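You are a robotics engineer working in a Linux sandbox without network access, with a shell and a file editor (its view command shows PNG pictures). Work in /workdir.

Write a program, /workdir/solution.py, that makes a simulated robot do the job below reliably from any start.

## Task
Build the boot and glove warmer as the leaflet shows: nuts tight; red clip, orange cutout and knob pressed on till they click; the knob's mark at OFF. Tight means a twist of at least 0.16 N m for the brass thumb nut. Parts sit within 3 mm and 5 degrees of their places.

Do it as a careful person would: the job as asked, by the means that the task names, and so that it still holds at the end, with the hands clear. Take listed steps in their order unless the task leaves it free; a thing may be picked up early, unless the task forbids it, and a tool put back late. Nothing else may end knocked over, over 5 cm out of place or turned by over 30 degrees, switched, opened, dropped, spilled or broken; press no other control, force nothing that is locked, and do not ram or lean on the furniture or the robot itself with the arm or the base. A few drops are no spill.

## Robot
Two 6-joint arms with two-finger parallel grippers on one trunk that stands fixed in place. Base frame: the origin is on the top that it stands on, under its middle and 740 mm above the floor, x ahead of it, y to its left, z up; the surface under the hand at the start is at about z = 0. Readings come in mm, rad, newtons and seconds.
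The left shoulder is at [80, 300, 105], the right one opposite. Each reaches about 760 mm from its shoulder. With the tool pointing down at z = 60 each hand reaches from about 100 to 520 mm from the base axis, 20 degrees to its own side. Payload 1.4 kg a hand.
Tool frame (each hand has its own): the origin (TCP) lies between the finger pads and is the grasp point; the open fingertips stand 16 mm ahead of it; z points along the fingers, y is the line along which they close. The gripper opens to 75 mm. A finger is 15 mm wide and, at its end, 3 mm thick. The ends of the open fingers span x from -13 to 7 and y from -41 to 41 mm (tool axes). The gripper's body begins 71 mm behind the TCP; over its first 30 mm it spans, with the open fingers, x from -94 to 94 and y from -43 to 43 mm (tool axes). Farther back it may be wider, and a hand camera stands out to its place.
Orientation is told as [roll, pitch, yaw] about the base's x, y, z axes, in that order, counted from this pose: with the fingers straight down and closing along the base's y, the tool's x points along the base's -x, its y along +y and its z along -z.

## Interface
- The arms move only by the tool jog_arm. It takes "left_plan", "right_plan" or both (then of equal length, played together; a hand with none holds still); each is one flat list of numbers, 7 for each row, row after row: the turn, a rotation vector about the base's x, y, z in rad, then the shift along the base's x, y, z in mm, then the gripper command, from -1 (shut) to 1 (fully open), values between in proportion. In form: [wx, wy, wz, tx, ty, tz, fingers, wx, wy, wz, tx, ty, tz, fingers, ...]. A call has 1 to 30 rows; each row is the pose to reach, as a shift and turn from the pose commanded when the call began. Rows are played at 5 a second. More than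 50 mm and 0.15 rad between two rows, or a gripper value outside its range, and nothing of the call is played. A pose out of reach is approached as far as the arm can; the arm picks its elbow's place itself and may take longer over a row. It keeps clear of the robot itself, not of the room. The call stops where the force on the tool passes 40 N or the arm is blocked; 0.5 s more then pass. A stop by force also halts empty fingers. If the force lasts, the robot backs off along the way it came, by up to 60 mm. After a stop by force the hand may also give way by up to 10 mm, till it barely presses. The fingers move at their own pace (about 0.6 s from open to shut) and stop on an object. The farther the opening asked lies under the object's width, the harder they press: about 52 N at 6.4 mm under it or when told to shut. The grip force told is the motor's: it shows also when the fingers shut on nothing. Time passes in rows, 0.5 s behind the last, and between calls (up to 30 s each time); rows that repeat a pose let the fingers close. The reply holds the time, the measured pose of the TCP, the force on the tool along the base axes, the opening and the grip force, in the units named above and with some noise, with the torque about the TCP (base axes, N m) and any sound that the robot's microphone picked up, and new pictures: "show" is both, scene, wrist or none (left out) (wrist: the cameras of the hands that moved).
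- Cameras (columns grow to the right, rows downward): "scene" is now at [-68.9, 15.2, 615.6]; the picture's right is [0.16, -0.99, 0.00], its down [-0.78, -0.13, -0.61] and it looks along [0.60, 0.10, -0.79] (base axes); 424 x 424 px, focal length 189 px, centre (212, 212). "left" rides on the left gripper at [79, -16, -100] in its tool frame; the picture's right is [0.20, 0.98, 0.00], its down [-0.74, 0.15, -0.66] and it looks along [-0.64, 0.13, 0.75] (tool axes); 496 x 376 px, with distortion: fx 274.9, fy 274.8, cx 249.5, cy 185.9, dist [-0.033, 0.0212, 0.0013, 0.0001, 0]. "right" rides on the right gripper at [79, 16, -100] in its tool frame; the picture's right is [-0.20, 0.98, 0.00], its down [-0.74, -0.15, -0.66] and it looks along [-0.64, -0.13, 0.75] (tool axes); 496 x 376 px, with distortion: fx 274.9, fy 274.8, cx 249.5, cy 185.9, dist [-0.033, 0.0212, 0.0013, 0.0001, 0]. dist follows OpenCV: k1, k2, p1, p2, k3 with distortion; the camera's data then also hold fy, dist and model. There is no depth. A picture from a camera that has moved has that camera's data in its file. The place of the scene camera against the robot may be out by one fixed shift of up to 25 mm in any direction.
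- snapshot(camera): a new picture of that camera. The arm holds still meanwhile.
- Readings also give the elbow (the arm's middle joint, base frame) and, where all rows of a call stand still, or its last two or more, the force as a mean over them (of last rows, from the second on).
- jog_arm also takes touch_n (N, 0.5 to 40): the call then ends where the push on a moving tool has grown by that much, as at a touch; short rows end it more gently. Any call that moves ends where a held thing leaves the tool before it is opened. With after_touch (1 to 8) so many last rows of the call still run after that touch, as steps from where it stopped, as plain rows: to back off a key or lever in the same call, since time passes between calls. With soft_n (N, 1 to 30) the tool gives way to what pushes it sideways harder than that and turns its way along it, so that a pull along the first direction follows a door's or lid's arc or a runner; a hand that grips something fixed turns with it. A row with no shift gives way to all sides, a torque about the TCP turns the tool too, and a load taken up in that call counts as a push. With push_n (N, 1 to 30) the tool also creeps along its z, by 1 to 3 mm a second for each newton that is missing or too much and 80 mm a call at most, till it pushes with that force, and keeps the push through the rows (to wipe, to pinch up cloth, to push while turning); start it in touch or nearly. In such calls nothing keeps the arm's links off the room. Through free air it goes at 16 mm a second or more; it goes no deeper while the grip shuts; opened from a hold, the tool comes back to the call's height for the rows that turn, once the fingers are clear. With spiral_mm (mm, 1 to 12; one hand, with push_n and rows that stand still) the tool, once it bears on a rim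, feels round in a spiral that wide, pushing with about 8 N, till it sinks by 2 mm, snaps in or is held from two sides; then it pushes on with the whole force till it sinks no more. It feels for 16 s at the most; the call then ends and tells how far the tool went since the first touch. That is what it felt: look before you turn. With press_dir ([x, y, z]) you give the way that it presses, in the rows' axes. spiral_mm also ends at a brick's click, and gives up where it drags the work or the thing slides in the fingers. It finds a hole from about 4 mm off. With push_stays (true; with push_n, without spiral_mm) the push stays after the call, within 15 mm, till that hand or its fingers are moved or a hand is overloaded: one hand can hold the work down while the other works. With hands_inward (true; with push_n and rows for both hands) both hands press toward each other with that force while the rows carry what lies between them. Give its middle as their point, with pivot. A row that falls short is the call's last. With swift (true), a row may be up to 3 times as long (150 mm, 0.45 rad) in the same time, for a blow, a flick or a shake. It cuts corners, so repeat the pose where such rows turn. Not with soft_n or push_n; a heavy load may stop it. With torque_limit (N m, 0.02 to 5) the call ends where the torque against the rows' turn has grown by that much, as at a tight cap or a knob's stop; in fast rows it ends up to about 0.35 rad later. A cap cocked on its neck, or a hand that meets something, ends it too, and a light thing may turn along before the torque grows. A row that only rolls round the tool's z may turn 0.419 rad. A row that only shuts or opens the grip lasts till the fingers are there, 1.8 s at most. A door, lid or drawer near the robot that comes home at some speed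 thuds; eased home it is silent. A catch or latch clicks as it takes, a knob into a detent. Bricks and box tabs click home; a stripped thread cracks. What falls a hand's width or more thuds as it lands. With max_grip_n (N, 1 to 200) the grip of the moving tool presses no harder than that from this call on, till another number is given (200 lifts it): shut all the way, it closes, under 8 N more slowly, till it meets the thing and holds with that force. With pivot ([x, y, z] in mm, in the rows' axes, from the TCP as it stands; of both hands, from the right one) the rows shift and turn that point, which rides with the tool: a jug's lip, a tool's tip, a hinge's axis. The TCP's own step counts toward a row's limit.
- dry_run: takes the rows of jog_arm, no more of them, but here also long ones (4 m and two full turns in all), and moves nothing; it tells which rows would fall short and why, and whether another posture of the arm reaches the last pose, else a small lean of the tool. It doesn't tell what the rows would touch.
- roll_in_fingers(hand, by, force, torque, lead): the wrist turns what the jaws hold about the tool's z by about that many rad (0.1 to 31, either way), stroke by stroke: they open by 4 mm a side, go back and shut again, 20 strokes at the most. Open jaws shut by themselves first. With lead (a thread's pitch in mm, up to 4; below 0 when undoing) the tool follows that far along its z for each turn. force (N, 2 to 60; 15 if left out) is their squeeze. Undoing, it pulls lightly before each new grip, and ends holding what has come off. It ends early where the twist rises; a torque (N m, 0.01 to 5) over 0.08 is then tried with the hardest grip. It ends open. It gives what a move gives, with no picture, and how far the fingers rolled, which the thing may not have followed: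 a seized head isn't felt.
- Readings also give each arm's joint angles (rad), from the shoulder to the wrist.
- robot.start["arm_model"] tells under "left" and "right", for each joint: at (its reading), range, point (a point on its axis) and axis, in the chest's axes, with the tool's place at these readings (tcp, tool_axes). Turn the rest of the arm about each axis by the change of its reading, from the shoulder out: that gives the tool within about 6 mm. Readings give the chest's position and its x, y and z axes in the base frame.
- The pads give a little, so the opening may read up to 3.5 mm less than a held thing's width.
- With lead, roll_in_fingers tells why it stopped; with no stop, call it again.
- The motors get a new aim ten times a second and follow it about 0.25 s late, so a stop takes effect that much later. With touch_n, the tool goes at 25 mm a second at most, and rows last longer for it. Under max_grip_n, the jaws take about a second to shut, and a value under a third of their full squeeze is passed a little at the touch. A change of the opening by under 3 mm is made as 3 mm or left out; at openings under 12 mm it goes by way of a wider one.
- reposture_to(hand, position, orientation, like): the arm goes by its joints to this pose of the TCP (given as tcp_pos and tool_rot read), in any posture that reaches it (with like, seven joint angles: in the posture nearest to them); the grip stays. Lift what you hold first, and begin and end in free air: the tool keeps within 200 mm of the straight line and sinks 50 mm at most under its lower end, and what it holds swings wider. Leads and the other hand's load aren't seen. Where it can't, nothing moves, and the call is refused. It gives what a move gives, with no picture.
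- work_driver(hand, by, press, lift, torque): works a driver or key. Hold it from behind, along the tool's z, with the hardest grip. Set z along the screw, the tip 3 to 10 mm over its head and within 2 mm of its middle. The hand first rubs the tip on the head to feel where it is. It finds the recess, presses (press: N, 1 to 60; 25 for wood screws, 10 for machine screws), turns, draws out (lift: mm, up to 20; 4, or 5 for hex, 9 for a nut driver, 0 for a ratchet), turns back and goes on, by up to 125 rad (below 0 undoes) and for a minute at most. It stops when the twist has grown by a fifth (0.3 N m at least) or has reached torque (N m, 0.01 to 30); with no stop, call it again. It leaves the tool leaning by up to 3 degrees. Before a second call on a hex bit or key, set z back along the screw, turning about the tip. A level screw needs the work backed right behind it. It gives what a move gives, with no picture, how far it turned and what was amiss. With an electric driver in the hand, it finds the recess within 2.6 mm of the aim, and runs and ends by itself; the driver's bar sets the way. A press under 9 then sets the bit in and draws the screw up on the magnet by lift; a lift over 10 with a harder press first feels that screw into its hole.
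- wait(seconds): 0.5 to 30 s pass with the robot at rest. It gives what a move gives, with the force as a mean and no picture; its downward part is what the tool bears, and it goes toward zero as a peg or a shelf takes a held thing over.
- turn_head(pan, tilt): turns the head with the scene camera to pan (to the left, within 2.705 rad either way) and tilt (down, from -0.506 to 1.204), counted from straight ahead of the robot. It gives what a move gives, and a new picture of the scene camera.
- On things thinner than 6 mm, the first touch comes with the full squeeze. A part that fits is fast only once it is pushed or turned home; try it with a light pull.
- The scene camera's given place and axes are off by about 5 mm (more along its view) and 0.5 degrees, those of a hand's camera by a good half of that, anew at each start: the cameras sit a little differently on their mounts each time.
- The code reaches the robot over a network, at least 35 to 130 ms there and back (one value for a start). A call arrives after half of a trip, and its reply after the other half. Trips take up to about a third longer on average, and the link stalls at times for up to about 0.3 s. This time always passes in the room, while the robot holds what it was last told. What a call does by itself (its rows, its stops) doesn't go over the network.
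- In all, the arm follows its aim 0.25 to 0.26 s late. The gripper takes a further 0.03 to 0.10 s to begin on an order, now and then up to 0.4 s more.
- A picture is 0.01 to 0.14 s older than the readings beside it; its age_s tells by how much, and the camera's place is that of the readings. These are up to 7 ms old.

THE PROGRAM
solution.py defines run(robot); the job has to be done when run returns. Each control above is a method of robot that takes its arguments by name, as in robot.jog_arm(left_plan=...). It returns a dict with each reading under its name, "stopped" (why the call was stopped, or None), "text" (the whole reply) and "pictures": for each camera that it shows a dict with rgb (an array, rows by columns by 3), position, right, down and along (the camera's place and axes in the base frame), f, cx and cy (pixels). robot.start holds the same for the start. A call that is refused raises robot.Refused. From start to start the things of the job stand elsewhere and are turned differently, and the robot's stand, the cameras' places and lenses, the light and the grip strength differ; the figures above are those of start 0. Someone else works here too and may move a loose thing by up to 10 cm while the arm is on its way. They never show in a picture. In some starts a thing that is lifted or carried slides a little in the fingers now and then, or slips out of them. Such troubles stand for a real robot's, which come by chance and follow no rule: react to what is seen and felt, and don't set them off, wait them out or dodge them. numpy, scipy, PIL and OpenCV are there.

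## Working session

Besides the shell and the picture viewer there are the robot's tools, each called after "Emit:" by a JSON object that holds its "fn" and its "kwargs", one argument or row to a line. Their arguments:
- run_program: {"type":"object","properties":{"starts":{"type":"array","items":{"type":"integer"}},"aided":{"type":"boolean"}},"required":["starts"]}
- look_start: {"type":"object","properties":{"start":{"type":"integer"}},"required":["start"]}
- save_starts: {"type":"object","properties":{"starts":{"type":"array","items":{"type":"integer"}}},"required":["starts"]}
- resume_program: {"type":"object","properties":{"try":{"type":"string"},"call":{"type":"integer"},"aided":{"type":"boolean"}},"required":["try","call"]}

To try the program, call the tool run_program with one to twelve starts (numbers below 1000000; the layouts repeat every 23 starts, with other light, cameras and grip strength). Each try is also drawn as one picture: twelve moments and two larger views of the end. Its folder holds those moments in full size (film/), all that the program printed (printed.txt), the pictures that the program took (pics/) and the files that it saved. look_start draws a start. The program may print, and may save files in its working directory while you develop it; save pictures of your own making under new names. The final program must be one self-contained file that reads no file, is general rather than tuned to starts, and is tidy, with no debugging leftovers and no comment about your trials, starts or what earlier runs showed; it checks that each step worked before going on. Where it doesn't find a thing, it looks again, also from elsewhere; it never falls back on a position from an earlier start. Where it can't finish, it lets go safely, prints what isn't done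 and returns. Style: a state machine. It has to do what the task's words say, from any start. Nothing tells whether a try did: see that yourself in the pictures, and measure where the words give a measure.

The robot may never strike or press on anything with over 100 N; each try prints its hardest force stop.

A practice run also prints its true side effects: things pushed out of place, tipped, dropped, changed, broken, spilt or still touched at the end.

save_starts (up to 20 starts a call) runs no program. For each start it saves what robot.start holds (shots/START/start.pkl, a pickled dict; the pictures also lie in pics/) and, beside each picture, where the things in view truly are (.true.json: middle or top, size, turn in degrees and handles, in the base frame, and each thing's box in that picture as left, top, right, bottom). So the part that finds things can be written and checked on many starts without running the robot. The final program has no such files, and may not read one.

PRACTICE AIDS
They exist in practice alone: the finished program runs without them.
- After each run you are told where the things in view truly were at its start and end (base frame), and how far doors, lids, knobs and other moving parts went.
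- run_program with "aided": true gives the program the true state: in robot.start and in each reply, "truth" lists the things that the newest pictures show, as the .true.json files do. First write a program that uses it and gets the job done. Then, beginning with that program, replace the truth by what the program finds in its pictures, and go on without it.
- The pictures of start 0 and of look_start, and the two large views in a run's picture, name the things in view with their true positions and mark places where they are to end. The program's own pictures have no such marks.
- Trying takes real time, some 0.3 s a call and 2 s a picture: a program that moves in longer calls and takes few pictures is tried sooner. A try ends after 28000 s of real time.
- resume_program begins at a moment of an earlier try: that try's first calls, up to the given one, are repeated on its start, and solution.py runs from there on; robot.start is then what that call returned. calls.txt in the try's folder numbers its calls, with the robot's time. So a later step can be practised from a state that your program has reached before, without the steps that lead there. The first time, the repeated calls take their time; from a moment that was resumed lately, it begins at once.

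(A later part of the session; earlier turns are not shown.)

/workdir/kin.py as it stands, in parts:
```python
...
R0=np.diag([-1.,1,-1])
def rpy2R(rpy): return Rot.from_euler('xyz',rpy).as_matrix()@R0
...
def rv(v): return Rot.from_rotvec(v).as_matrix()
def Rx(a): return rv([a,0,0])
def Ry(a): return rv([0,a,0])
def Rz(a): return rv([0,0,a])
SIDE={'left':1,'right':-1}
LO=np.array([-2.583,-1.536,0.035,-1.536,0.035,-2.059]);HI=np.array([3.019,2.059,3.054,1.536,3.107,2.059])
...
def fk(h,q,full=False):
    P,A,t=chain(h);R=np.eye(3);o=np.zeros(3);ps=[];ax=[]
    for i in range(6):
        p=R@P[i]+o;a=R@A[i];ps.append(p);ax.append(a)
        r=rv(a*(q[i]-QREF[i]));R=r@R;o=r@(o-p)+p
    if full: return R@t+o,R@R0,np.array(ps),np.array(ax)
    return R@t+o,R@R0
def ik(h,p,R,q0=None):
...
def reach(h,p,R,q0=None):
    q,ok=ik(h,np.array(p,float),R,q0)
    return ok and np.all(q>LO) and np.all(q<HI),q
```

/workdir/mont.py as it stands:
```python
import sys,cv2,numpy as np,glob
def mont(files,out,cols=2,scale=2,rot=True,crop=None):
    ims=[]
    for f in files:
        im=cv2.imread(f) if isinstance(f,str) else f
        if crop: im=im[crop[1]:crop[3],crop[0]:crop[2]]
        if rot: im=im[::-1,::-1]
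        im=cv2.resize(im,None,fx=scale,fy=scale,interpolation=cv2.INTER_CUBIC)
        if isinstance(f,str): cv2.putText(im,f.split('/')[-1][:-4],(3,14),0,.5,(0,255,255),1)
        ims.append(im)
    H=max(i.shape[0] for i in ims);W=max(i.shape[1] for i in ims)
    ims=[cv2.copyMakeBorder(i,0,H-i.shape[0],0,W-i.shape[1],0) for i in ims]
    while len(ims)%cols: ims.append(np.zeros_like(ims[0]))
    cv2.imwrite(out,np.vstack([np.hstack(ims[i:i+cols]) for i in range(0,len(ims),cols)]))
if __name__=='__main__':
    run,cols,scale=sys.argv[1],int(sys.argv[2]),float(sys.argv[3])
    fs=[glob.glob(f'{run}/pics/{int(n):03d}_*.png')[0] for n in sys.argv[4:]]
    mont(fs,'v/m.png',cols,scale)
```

View /workdir/v/m.png

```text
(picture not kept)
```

View /workdir/runs/004_start0/film.png

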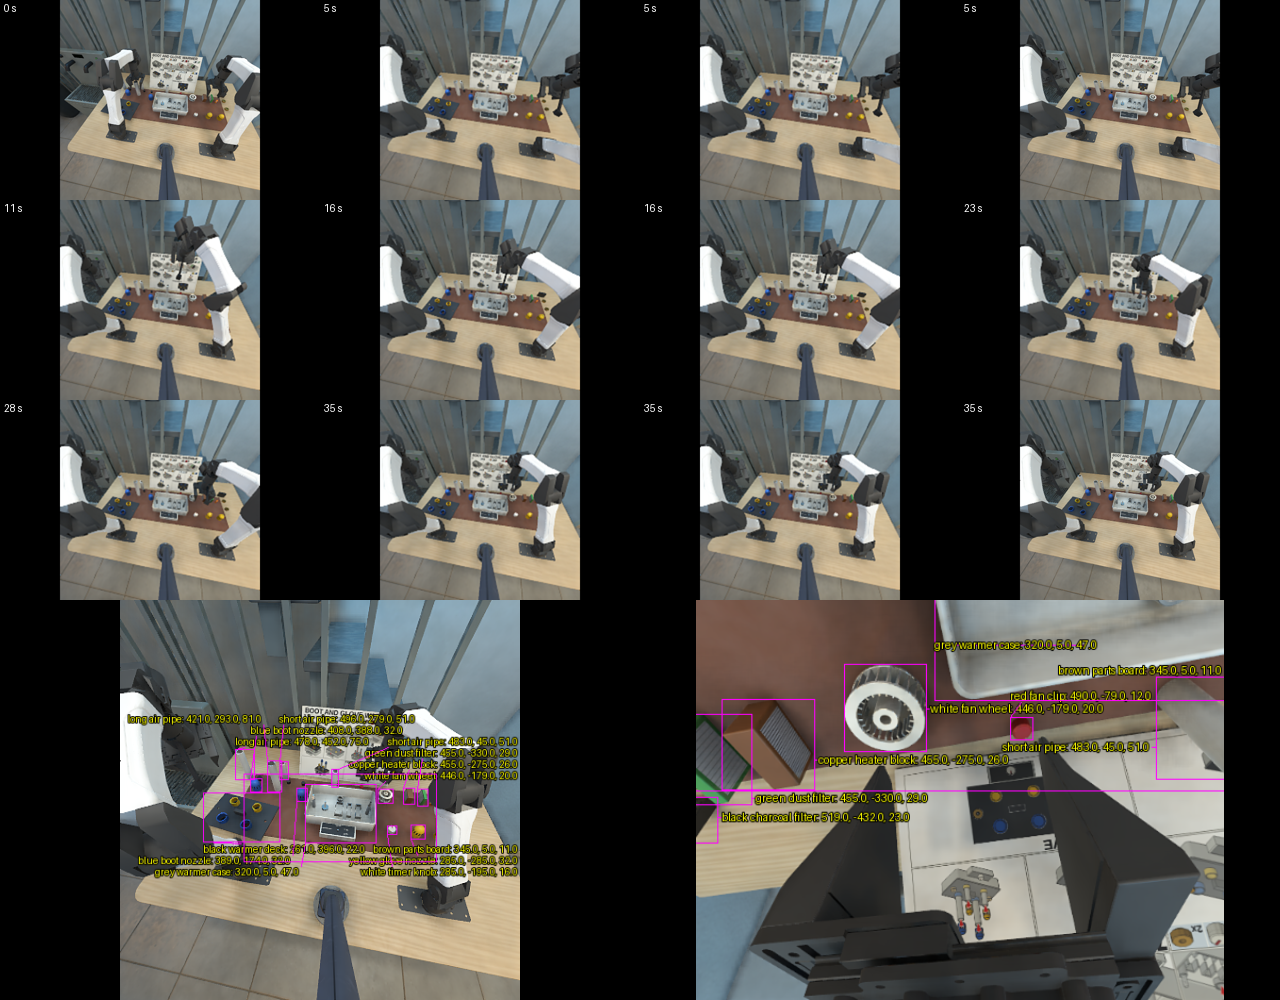

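```bash
cd /workdir; ls . runs; python3 - <<'E'
import pickle,json,numpy as np
s,l=pickle.load(open('runs/004_start0/log.pkl','rb'))
for i in (23,25,27,29): 
    n,k,r=l[i-1]; print(n,[ (t['name'],t['centre'],t['size'],t.get('handles')) for t in r.get('truth',[])][:30]); 
print(l[22][2].keys())
import collections
for s in range(40):
    for c in ['scene','left','right']:
        for t in json.load(open(f'shots/{s}/pics/000_{c}.true.json'))['things']:
            if 'case' in t['name'] or 'board' in t['name']: print(s,c,t)
E
python3 -c "import cv2,scipy,numpy;print(cv2.__version__,scipy.__version__,numpy.__version__)"; python3 -c "import torch" ; python3 -c "import mujoco"; python3 -c "import sklearn"; python3 -c "import matplotlib"; python3 -c "import numba"
```

```text
.:
__pycache__
dev.py
kin.py
kin0.py
mk.py
mont.py
pics
runs
shots
solution.py
start0
tab.py
v

runs:
002_start1
004_start0
jog_arm [('white fan wheel', [446.0, -179.0, 20.0], [56.0, 56.0, 28.0], None), ('copper heater block', [455.0, -275.0, 26.0], [24.0, 56.0, 40.0], None), ('green dust filter', [455.0, -330.0, 29.0], [12.0, 56.0, 46.0], None), ('black charcoal filter', [519.0, -432.0, 23.0], [16.0, 56.0, 46.0], None), ('black warmer deck', [261.0, 396.0, 22.0], [260.0, 160.0, 32.0], None), ('long air pipe', [478.0, 452.0, 75.0], [32.0, 32.0, 150.0], None), ('blue boot nozzle', [408.0, 388.0, 32.0], [40.0, 40.0, 52.0], None), ('short air pipe', [496.0, 279.0, 51.0], [26.0, 26.0, 90.0], None), ('yellow glove nozzle', [285.0, -285.0, 32.0], [34.0, 34.0, 52.0], None), ('long air pipe', [421.0, 293.0, 81.0], [32.0, 32.0, 150.0], None), ('blue boot nozzle', [389.0, 174.0, 32.0], [40.0, 40.0, 52.0], None), ('short air pipe', [483.0, 45.0, 51.0], [26.0, 26.0, 90.0], None), ('yellow glove nozzle', [285.0, -365.0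, 32.0], [34.0, 34.0, 52.0], None), ('red fan clip', [490.0, -79.0, 12.0], [16.0, 16.0, 12.0], None), ('orange thermal cutout', [443.0, -376.0, 14.0], [16.0, 16.0, 30.0], None), ('brass thumb nut', [460.0, -443.0, 8.0], [30.0, 30.0, 16.0], None)]
jog_arm [('white fan wheel', [446.0, -179.0, 20.0], [56.0, 56.0, 28.0], None), ('copper heater block', [455.0, -275.0, 26.0], [24.0, 56.0, 40.0], None), ('green dust filter', [455.0, -330.0, 29.0], [12.0, 56.0, 46.0], None), ('black charcoal filter', [519.0, -432.0, 23.0], [16.0, 56.0, 46.0], None), ('black warmer deck', [261.0, 396.0, 22.0], [260.0, 160.0, 32.0], None), ('long air pipe', [478.0, 452.0, 75.0], [32.0, 32.0, 150.0], None), ('blue boot nozzle', [408.0, 388.0, 32.0], [40.0, 40.0, 52.0], None), ('short air pipe', [496.0, 279.0, 51.0], [26.0, 26.0, 90.0], None), ('yellow glove nozzle', [285.0, -285.0, 32.0], [34.0, 34.0, 52.0], None), ('long air pipe', [421.0, 293.0, 81.0], [32.0, 32.0, 150.0], None), ('blue boot nozzle', [389.0, 174.0, 32.0], [40.0, 40.0, 52.0], None), ('short air pipe', [483.0, 45.0, 51.0], [26.0, 26.0, 90.0], None), ('yellow glove nozzle', [285.0, -365.0, 32.0], [34.0, 34.0, 52.0], None), ('red fan clip', [490.0, -79.0, 12.0], [16.0, 16.0, 12.0], None), ('orange thermal cutout', [443.0, -376.0, 14.0], [16.0, 16.0, 30.0], None), ('brass thumb nut', [460.0, -443.0, 8.0], [30.0, 30.0, 16.0], None)]
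jog_arm [('white fan wheel', [446.0, -179.0, 20.0], [56.0, 56.0, 28.0], None), ('copper heater block', [455.0, -275.0, 26.0], [24.0, 56.0, 40.0], None), ('green dust filter', [455.0, -330.0, 29.0], [12.0, 56.0, 46.0], None), ('black charcoal filter', [519.0, -432.0, 23.0], [16.0, 56.0, 46.0], None), ('black warmer deck', [261.0, 396.0, 22.0], [260.0, 160.0, 32.0], None), ('long air pipe', [478.0, 452.0, 75.0], [32.0, 32.0, 150.0], None), ('blue boot nozzle', [408.0, 388.0, 32.0], [40.0, 40.0, 52.0], None), ('short air pipe', [496.0, 279.0, 51.0], [26.0, 26.0, 90.0], None), ('yellow glove nozzle', [285.0, -285.0, 32.0], [34.0, 34.0, 52.0], None), ('long air pipe', [421.0, 293.0, 81.0], [32.0, 32.0, 150.0], None), ('blue boot nozzle', [389.0, 174.0, 32.0], [40.0, 40.0, 52.0], None), ('short air pipe', [483.0, 45.0, 51.0], [26.0, 26.0, 90.0], None), ('yellow glove nozzle', [285.0, -365.0, 32.0], [34.0, 34.0, 52.0], None), ('red fan clip', [490.0, -79.0, 12.0], [16.0, 16.0, 12.0], None), ('orange thermal cutout', [443.0, -376.0, 14.0], [16.0, 16.0, 30.0], None), ('brass thumb nut', [460.0, -443.0, 8.0], [30.0, 30.0, 16.0], None)]
jog_arm [('white fan wheel', [446.0, -179.0, 20.0], [56.0, 56.0, 28.0], None), ('copper heater block', [455.0, -275.0, 26.0], [24.0, 56.0, 40.0], None), ('green dust filter', [455.0, -330.0, 29.0], [12.0, 56.0, 46.0], None), ('black charcoal filter', [519.0, -432.0, 23.0], [16.0, 56.0, 46.0], None), ('black warmer deck', [261.0, 396.0, 22.0], [260.0, 160.0, 32.0], None), ('long air pipe', [478.0, 452.0, 75.0], [32.0, 32.0, 150.0], None), ('blue boot nozzle', [408.0, 388.0, 32.0], [40.0, 40.0, 52.0], None), ('short air pipe', [496.0, 279.0, 51.0], [26.0, 26.0, 90.0], None), ('yellow glove nozzle', [285.0, -285.0, 32.0], [34.0, 34.0, 52.0], None), ('long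 air pipe', [421.0, 293.0, 81.0], [32.0, 32.0, 150.0], None), ('blue boot nozzle', [389.0, 174.0, 32.0], [40.0, 40.0, 52.0], None), ('short air pipe', [483.0, 45.0, 51.0], [26.0, 26.0, 90.0], None), ('yellow glove nozzle', [285.0, -365.0, 32.0], [34.0, 34.0, 52.0], None), ('orange thermal cutout', [443.0, -376.0, 14.0], [16.0, 16.0, 30.0], None), ('brass thumb nut', [460.0, -443.0, 8.0], [30.0, 30.0, 16.0], None), ('brass thumb nut', [379.0, -444.0, 8.0], [30.0, 30.0, 16.0], None)]
dict_keys(['stopped', 'text', 'clock', 'left_tcp_pos', 'left_tool_rot', 'left_force', 'left_moment', 'left_gripper_width', 'left_gripper_force', 'left_joint angles', 'left_elbow', 'right_tcp_pos', 'right_tool_rot', 'right_force', 'right_moment', 'right_gripper_width', 'right_gripper_force', 'right_joint angles', 'right_elbow', 'right hand out of reach, approached as far as the arm can', "right joints allow a turn about the tool's z of", 'chest position', 'chest axes', 'head pan, tilt', 'truth', 'pictures'])
5 scene {'name': 'grey warmer case', 'centre': [320.0, 205.0, 47.0], 'size': [260.0, 210.0, 82.0], 'yaw': -90.0, 'tilt': 0, 'foot_top_z': [6.0, 88.0], 'box': [183, 174, 256, 235]}
5 left {'name': 'grey warmer case', 'centre': [320.0, 205.0, 47.0], 'size': [260.0, 210.0, 82.0], 'yaw': -90.0, 'tilt': 0, 'foot_top_z': [6.0, 88.0], 'box': [-3, 64, 65, 254]}
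5 right {'name': 'grey warmer case', 'centre': [320.0, 205.0, 47.0], 'size': [260.0, 210.0, 82.0], 'yaw': -90.0, 'tilt': 0, 'foot_top_z': [6.0, 88.0]}
6 scene {'name': 'grey warmer case', 'centre': [320.0, 205.0, 47.0], 'size': [260.0, 210.0, 82.0], 'yaw': -90.0, 'tilt': 0, 'foot_top_z': [6.0, 88.0], 'box': [181, 200, 246, 253]}
6 left {'name': 'grey warmer case', 'centre': [320.0, 205.0, 47.0], 'size': [260.0, 210.0, 82.0], 'yaw': -90.0, 'tilt': 0, 'foot_top_z': [6.0, 88.0], 'box': [-3, 70, 70, 263]}
6 right {'name': 'grey warmer case', 'centre': [320.0, 205.0, 47.0], 'size': [260.0, 210.0, 82.0], 'yaw': -90.0, 'tilt': 0, 'foot_top_z': [6.0, 88.0]}
13 scene {'name': 'brown parts board', 'centre': [345.0, 205.0, 11.0], 'size': [850.0, 310.0, 22.0], 'yaw': -90.0, 'tilt': 0, 'foot_top_z': [0.0, 22.0], 'box': [96, 160, 331, 283]}
13 left {'name': 'brown parts board', 'centre': [345.0, 205.0, 11.0], 'size': [850.0, 310.0, 22.0], 'yaw': -90.0, 'tilt': 0, 'foot_top_z': [0.0, 22.0], 'box': [-4, -6, 504, 234]}
13 right {'name': 'brown parts board', 'centre': [345.0, 205.0, 11.0], 'size': [850.0, 310.0, 22.0], 'yaw': -90.0, 'tilt': 0, 'foot_top_z': [0.0, 22.0], 'box': [339, -6, 504, 167]}
14 scene {'name': 'brown parts board', 'centre': [295.0, 155.0, 11.0], 'size': [850.0, 310.0, 22.0], 'yaw': -90.0, 'tilt': 0, 'foot_top_z': [0.0, 22.0], 'box': [100, 134, 355, 284]}
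14 left {'name': 'brown parts board', 'centre': [295.0, 155.0, 11.0], 'size': [850.0, 310.0, 22.0], 'yaw': -90.0, 'tilt': 0, 'foot_top_z': [0.0, 22.0], 'box': [-4, -6, 504, 168]}
14 right {'name': 'brown parts board', 'centre': [295.0, 155.0, 11.0], 'size': [850.0, 310.0, 22.0], 'yaw': -90.0, 'tilt': 0, 'foot_top_z': [0.0, 22.0], 'box': [271, -6, 504, 138]}
33 scene {'name': 'grey warmer case', 'centre': [320.0, 205.0, 47.0], 'size': [260.0, 210.0, 82.0], 'yaw': -90.0, 'tilt': 0, 'foot_top_z': [6.0, 88.0], 'box': [165, 197, 230, 250]}
33 left {'name': 'grey warmer case', 'centre': [320.0, 205.0, 47.0], 'size': [260.0, 210.0, 82.0], 'yaw': -90.0, 'tilt': 0, 'foot_top_z': [6.0, 88.0], 'box': [-3, 47, 93, 248]}
33 right {'name': 'grey warmer case', 'centre': [320.0, 205.0, 47.0], 'size': [260.0, 210.0, 82.0], 'yaw': -90.0, 'tilt': 0, 'foot_top_z': [6.0, 88.0]}
36 scene {'name': 'brown parts board', 'centre': [345.0, 205.0, 11.0], 'size': [850.0, 310.0, 22.0], 'yaw': -90.0, 'tilt': 0, 'foot_top_z': [0.0, 22.0], 'box': [102, 147, 340, 274]}
36 left {'name': 'brown parts board', 'centre': [345.0, 205.0, 11.0], 'size': [850.0, 310.0, 22.0], 'yaw': -90.0, 'tilt': 0, 'foot_top_z': [0.0, 22.0], 'box': [-4, -6, 504, 234]}
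36 right {'name': 'brown parts board', 'centre': [345.0, 205.0, 11.0], 'size': [850.0, 310.0, 22.0], 'yaw': -90.0, 'tilt': 0, 'foot_top_z': [0.0, 22.0], 'box': [342, -6, 504, 165]}
37 scene {'name': 'brown parts board', 'centre': [295.0, 155.0, 11.0], 'size': [850.0, 310.0, 22.0], 'yaw': -90.0, 'tilt': 0, 'foot_top_z': [0.0, 22.0], 'box': [122, 184, 324, 307]}
37 left {'name': 'brown parts board', 'centre': [295.0, 155.0, 11.0], 'size': [850.0, 310.0, 22.0], 'yaw': -90.0, 'tilt': 0, 'foot_top_z': [0.0, 22.0], 'box': [-4, -6, 504, 167]}
37 right {'name': 'brown parts board', 'centre': [295.0, 155.0, 11.0], 'size': [850.0, 310.0, 22.0], 'yaw': -90.0, 'tilt': 0, 'foot_top_z': [0.0, 22.0], 'box': [271, -6, 504, 137]}
4.12.0 1.16.1 2.3.5Traceback (most recent call last):
  File "<string>", line 1, in <module>
    import torch
ModuleNotFoundError: No module named 'torch'
Traceback (most recent call last):
  File "<string>", line 1, in <module>
    import sklearn
ModuleNotFoundError: No module named 'sklearn'
Traceback (most recent call last):
  File "<string>", line 1, in <module>
    import matplotlib
ModuleNotFoundError: No module named 'matplotlib'
Traceback (most recent call last):
  File "<string>", line 1, in <module>
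    import numba
ModuleNotFoundError: No module named 'numba'
```

```bash
cd /workdir; cat > dev.py <<'E'
import numpy as np,pickle,time
from kin import *
np.set_printoptions(precision=2,suppress=True,linewidth=170)
D=np.radians
class Bot:
    def __init__(s,robot):
        s.r=robot;s.last=dict(robot.start);s.g={'left':1.,'right':1.};s.log=[];s.n=0
        s.cmd={h:s.pose(h) for h in SIDE};s.qc={h:ik(h,*s.cmd[h],s.q(h))[0] for h in SIDE}
    def call(s,name,tag=None,**k):
        t=time.time();r=getattr(s.r,name)(**k);s.n+=1
        if 'left_tcp_pos' in r or 'right_tcp_pos' in r: s.last={**s.last,**r}
        s.log.append(dict(name=name,k=k,r=r,tag=tag,qc={h:s.qc[h].copy() for h in SIDE},dt=time.time()-t,last={a:b for a,b in s.last.items() if a not in('pictures','arm_model','text')}))
        if r.get('stopped'): print('STOP',s.n,name,r['stopped'])
        if 'out of reach' in r['text']: print('REACH',s.n,[l for l in r['text'].split('\n') if 'reach' in l])
        return r
    def q(s,h): return np.delete(s.last[h+'_joint angles'],2)
    def pose(s,h): return np.array(s.last[h+'_tcp_pos']),rpy2R(s.last[h+'_tool_rot'])
    def rows(s,h,qs,g=None,**k):
        if g is not None: s.g[h]=g
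        for i in range(0,len(qs),30):
            p0,Ra=s.cmd[h];rows=[]
            for q in qs[i:i+30]:
                p,R=fk(h,q);rows+=[*Rot.from_matrix(R@Ra.T).as_rotvec(),*(p-p0),s.g[h]]
            s.cmd[h]=(p,R);s.qc[h]=np.array(q)
            r=s.call('jog_arm',**{h+'_plan':[float(x) for x in rows]},**(k if i+30>=len(qs) else {}))
        return r
    def goq(s,h,q,g=None,hold=0,step=35,**k):
        q0=s.qc[h];n=1
        while True:
            qs=[q0+(q-q0)*i/n for i in range(n+1)];P=[fk(h,x) for x in qs]
            if all(np.linalg.norm(a[0]-b[0])<step and Rot.from_matrix(a[1]@b[1].T).magnitude()<.14 for a,b in zip(P,P[1:])): break
            n+=1
        return s.rows(h,qs[1:]+[q]*hold,g,**k)
    def go(s,h,p,R,**k):
        ok,q=reach(h,p,R,s.qc[h])
        if not ok or q[2]<.32: print('unreachable',p,q);return None
        return s.goq(h,q,**k)
    def line(s,h,p,R=None,step=20,hold=0,**k):
        p0,Ra=s.cmd[h];R=Ra if R is None else R;w=Rot.from_matrix(R@Ra.T).as_rotvec();p=np.array(p,float)
        n=int(max(1,np.ceil(np.linalg.norm(p-p0)/step),np.ceil(np.linalg.norm(w)/.13)));q=s.qc[h];qs=[]
        for i in range(1,n+1):
            q,_=ik(h,p0+(p-p0)*i/n,rv(w*i/n)@Ra,q);qs.append(q)
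        return s.rows(h,qs+[q]*hold,**k)
    def snap(s,c,tag=None): return s.call('snapshot',tag,camera=c)
    def save(s): pickle.dump((s.r.start,s.log),open('log.pkl','wb'))
E
cat > solution.py <<'E'
import sys,os
sys.path.insert(0,'/workdir')
from dev import *
def run(robot):
    b=Bot(robot);h='left';rng=np.random.default_rng(0);t0=time.time()
    b.line(h,b.cmd[h][0]+[0,0,45])
    b.go(h,[230,330,190],Rz(D(0))@Ry(D(-15))@R0)
    b.go(h,[300,205,150],Rz(D(0))@Ry(D(-5))@R0,hold=2)
    q0=b.qc[h].copy()
    for a in [.02,.04,.035,.03,.025,.02,.015,.01,.005,0,-.005,-.01,-.02,-.04,-.03,-.02,-.015,-.01,-.005,0,.005,.01,.015,.02,0]:
        b.rows(h,[q0+a*np.array([1,1,-1,1,1,1])],tag='fric')
    b.call('wait',seconds=2,tag='fric')
    print(time.time()-t0)
    n=0
    while n<60:
        yaw=rng.uniform(-110,70);tilt=rng.uniform(-20,20);side=rng.uniform(-15,15)
        R=Rz(D(yaw))@Ry(D(-tilt))@Rx(D(side))@R0
        d=R@np.array([-.42,.1,.9]);tgt=np.array([rng.uniform(300,370),rng.uniform(150,260),20])
        cam=tgt-d*rng.uniform(220,340);p=cam-R@[79,-16,-100]
        ok,q=reach(h,p,R,q0)
        if not ok or q[2]<.4 or p[2]<135 or p[1]>300 or p[0]>420 or np.any(q<LO+.05) or np.any(q>HI-.05): continue
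        path=[fk(h,b.qc[h]+(q-b.qc[h])*t)[0] for t in np.linspace(0,1,10)]
        if min(x[2] for x in path)<130 or max(x[1] for x in path)>310: continue
        b.goq(h,q,g=[1,-1,0][n%3],hold=2);b.snap(h,'cal');n+=1
    print(time.time()-t0)
    b.save()
E
```

```text
(no output)
```

Emit:
{"fn": "run_program", "kwargs": {
  "starts": [5]
}}

```text
start 5: the program ran to its end; ended at 190 s after 149 calls; force stops 0; side effects: none; picture: runs/005_start5/film.png
truly, at the start (base frame, mm): white fan wheel middle [450.0, -11.0, 20.0], turned -127.0 degrees; copper heater block middle [455.0, -75.0, 26.0], turned -90.0 degrees; green dust filter middle [496.0, -149.0, 29.0], turned 124.0 degrees; black charcoal filter middle [474.0, -216.0, 29.0], turned 106.0 degrees; black warmer deck middle [239.0, 502.0, 22.0], turned 67.0 degrees; long air pipe middle [574.0, 699.0, 15.0], turned 133.0 degrees; blue boot nozzle middle [515.0, 493.0, 29.0], turned 97.0 degrees; yellow glove nozzle middle [285.0, -85.0, 32.0], turned -90.0 degrees; long air pipe middle [444.0, 441.0, 81.0], turned 119.0 degrees; blue boot nozzle middle [472.0, 208.0, 32.0], turned 30.0 degrees; short air pipe middle [397.0, 381.0, 51.0], turned 133.0 degrees; yellow glove nozzle middle [230.0, -190.0, 32.0], turned 82.0 degrees; brass thumb nut middle [375.0, -110.0, 14.0], turned -90.0 degrees; brass thumb nut middle [406.0, -205.0, 14.0], turned -153.0 degrees; white timer knob middle [296.0, -154.0, 16.0], turned 8.0 degrees; grey warmer case middle [320.0, 205.0, 47.0], turned -90.0 degrees
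truly, at the end (base frame, mm): white fan wheel middle [450.0, -11.0, 20.0], turned -127.0 degrees; copper heater block middle [455.0, -75.0, 26.0], turned -90.0 degrees; green dust filter middle [496.0, -149.0, 29.0], turned 124.0 degrees; black charcoal filter middle [474.0, -216.0, 29.0], turned 106.0 degrees; black warmer deck middle [239.0, 502.0, 22.0], turned 67.0 degrees; short air pipe middle [426.0, 686.0, 13.0], turned -1.0 degrees; yellow glove nozzle middle [285.0, -85.0, 32.0], turned -90.0 degrees; long air pipe middle [444.0, 441.0, 81.0], turned 119.0 degrees; blue boot nozzle middle [472.0, 208.0, 32.0], turned 30.0 degrees; short air pipe middle [397.0, 381.0, 51.0], turned 133.0 degrees; yellow glove nozzle middle [230.0, -190.0, 32.0], turned 82.0 degrees; red fan clip middle [370.0, 15.0, 12.0], turned -90.0 degrees; brass thumb nut middle [375.0, -110.0, 14.0], turned -90.0 degrees; brass thumb nut middle [406.0, -205.0, 14.0], turned -153.0 degrees; white timer knob middle [296.0, -154.0, 16.0], turned 8.0 degrees; grey warmer case middle [320.0, 205.0, 47.0], turned -90.0 degrees
19.58426308631897
158.16680455207825
```

```bash
cd /workdir; python3 - <<'E'
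import pickle,numpy as np
from dev import *
from mont import mont
s,l=pickle.load(open('runs/005_start5/log.pkl','rb'))
np.set_printoptions(precision=1)
for e in l:
    if e['tag']=='fric':
        L=e['last'];q=np.delete(L['left_joint angles'],2)
        q2,_=ik('left',np.array(L['left_tcp_pos']),rpy2R(L['left_tool_rot']),q)
        if 'q0' not in dir(): q0=l[2]['qc']['left']
        print(f"{(e['qc']['left']-q0)[0]*1000:5.0f}",(q-e['qc']['left'])*1000,(q2-e['qc']['left'])*1000,L['left_force'],L['left_moment'],L['clock'],round(e['dt'],2))
E=[];S=[];prev=None
for e in l:
    if e['tag']=='cal':
        q=np.delete(e['last']['left_joint angles'],2)
        if prev is not None: E.append(q-e['qc']['left']);S.append(np.sign(e['qc']['left']-prev))
        prev=e['qc']['left']
E=np.array(E)*1000;S=np.array(S)
for j in range(6): print(j,[(round(E[S[:,j]==s,j].mean(),1),round(E[S[:,j]==s,j].std(),1)) for s in(-1,1)])
ims=[e['r']['pictures']['left']['rgb'][:,:,::-1].copy() for e in l if e['tag']=='cal']
print(np.mean([e['dt'] for e in l if e['tag']=='cal']))
mont(ims[:20],'v/m.png',5,.75)
E
```

```text
   20 [ -6.1  -7.    4.9  -0.1 -12.8  -8.9] [ -6.5  -6.7   5.2  -0.6 -12.7  -8.1] [0.3, 1.6, -0.3] [-0.05, 0.01, -0.05] 5.8 0.55
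   40 [ -7.1  -7.    8.9 -11.1 -12.8  -9.9] [ -6.6  -8.6   8.9 -11.4 -13.   -8.7] [-0.7, -0.1, -0.6] [-0.06, -0.03, 0.01] 6.6 0.69
   35 [-2.1 -2.   3.9 -6.1 -7.8 -4.9] [-1.7 -3.3  4.  -6.8 -8.  -3.9] [-1.0, 0.5, -0.6] [-0.04, -0.06, -0.01] 7.4 0.54
   30 [ 2.9  3.  -1.1 -1.1 -2.8  0.1] [ 3.3  1.7 -1.  -1.8 -3.   1.1] [-0.7, 0.3, -0.2] [-0.05, 0.0, -0.02] 8.2 0.55
   25 [ 3.9  6.  -6.1  3.9  0.2  5.1] [ 4.   6.8 -6.1  2.5  0.1  4.8] [-0.2, -0.5, -1.0] [0.04, 0.01, 0.03] 9.0 0.55
   20 [  3.9  11.  -11.1   8.9   3.2   5.1] [  4.1   9.7 -10.1   8.    4.    6.9] [1.2, -1.1, 0.6] [0.01, 0.01, 0.03] 9.8 0.53
   15 [ -1.1  16.  -11.1   9.9   1.2   5.1] [ -0.2  16.  -11.3   9.6   2.6   5.6] [3.5, -2.1, 2.7] [0.09, 0.04, 0.06] 10.6 0.54
   10 [ 4.9 16.  -9.1 11.9  8.2  6.1] [  3.9  16.7 -10.5  12.5   6.3   4.7] [4.1, -1.5, 2.4] [0.06, 0.1, 0.03] 11.4 0.56
    5 [ 6.9 10.  -7.1 12.9  8.2 10.1] [ 6.2 10.3 -7.2 11.5  7.2  9.7] [2.6, -1.1, 1.7] [0.03, 0.04, 0.02] 12.2 0.67
    0 [  4.9  15.  -10.1  12.9  13.2   9.1] [  5.2  14.9 -10.4  13.   12.5   8.7] [2.2, -1.2, 0.6] [0.06, 0.02, 0.03] 12.9 0.55
   -5 [  2.9  17.  -11.1  12.9   7.2   0.1] [  3.   16.2 -12.   12.7   7.8  -0.6] [4.9, -1.4, 2.2] [0.04, 0.06, -0.01] 13.7 0.55
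  -10 [ 3.9  9.  -4.1 10.9  5.2  4.1] [ 2.9 11.  -5.1 10.2  5.2  3.1] [2.7, -2.0, 1.3] [0.09, 0.02, 0.02] 14.5 0.54
  -20 [ 6.9 14.  -9.1 13.9 12.2 12.1] [ 8.7 13.3 -7.3 12.7 12.3 11.7] [3.7, -2.9, 2.8] [0.09, 0.09, 0.07] 15.3 0.55
  -40 [ 7.9 13.  -6.1 12.9 11.2  9.1] [ 8.7 14.1 -6.8 11.  10.4  8.3] [3.7, -1.8, 2.0] [0.07, 0.08, 0.0] 16.1 0.56
  -30 [ 1.9  5.   1.9  2.9  3.2 -0.9] [ 1.   5.2  2.5  2.1  2.1 -1.3] [2.0, -0.2, 1.6] [0.04, 0.04, -0.01] 16.9 0.58
  -20 [ -7.1  -5.   11.9  -7.1  -6.8 -10.9] [-6.4 -5.4 11.9 -6.7 -7.8 -9.8] [-0.6, 0.0, -0.1] [0.01, -0.02, -0.04] 17.7 0.69
  -15 [-3.1 -7.   9.9 -9.1 -6.8 -3.9] [-3.7 -6.7  9.7 -9.7 -6.9 -4.2] [-2.6, 0.9, -2.5] [-0.1, -0.03, -0.03] 18.5 0.55
  -10 [-6.1 -8.   7.9 -9.1 -6.8 -8.9] [ -5.7  -9.5   9.5 -10.2  -7.2  -9.2] [-1.8, 2.2, -2.7] [-0.02, -0.06, -0.03] 19.3 0.54
   -5 [ -9.1 -10.   10.9 -15.1 -11.8 -11.9] [ -8.5 -10.4  12.1 -14.9 -12.6 -12. ] [-3.0, 1.7, -1.9] [-0.04, -0.01, -0.02] 20.1 0.57
    0 [ -4.1 -11.   12.9 -19.1  -7.8  -4.9] [ -2.8 -10.5  13.9 -18.9  -8.6  -3.2] [-2.4, 1.1, -2.2] [-0.07, -0.02, -0.04] 20.9 0.56
    5 [ -5.1  -7.   11.9 -18.1  -9.8  -7.9] [ -5.4  -6.5  11.6 -18.   -9.9  -7.6] [-0.4, 0.7, -0.7] [-0.04, 0.0, -0.04] 21.7 0.57
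   10 [ -3.1  -9.    9.9 -13.1  -5.8  -1.9] [ -4.7  -8.7  10.9 -12.9  -6.9  -2.7] [-3.9, 2.6, -1.9] [-0.04, -0.06, -0.05] 22.5 0.57
   15 [ -7.1 -10.   14.9 -18.1  -7.8  -6.9] [ -5.3 -10.6  15.4 -18.8  -7.2  -7.3] [-2.3, 1.7, -1.6] [-0.06, 0.0, -0.03] 23.3 0.68
   20 [-5.1 -3.   4.9 -9.1 -8.8 -4.9] [-4.9 -2.8  4.1 -7.4 -9.  -6.5] [-4.1, 2.2, -3.6] [-0.1, -0.08, -0.01] 24.2 0.65
    0 [  7.9  15.  -15.1   8.9   6.2   9.1] [  7.5  15.1 -14.3   9.4   6.8   9.8] [4.1, -2.9, 2.0] [0.08, 0.06, 0.04] 25.0 0.57
    0 [  6.9  15.  -15.1   8.9   7.2   9.1] [  6.9  15.8 -14.6  10.2   7.3   9.2] [2.0, -1.7, 1.6] [0.03, 0.0, 0.02] 27.6 1.67
0 [(np.float64(2.6), np.float64(4.2)), (np.float64(-7.3), np.float64(4.8))]
1 [(np.float64(9.4), np.float64(4.1)), (np.float64(-8.8), np.float64(4.9))]
2 [(np.float64(7.5), np.float64(6.0)), (np.float64(-7.7), np.float64(4.5))]
3 [(np.float64(9.2), np.float64(5.8)), (np.float64(-10.0), np.float64(3.3))]
4 [(np.float64(7.9), np.float64(2.3)), (np.float64(-9.2), np.float64(2.6))]
5 [(np.float64(6.2), np.float64(4.5)), (np.float64(-9.1), np.float64(4.9))]
0.511186707019806
```

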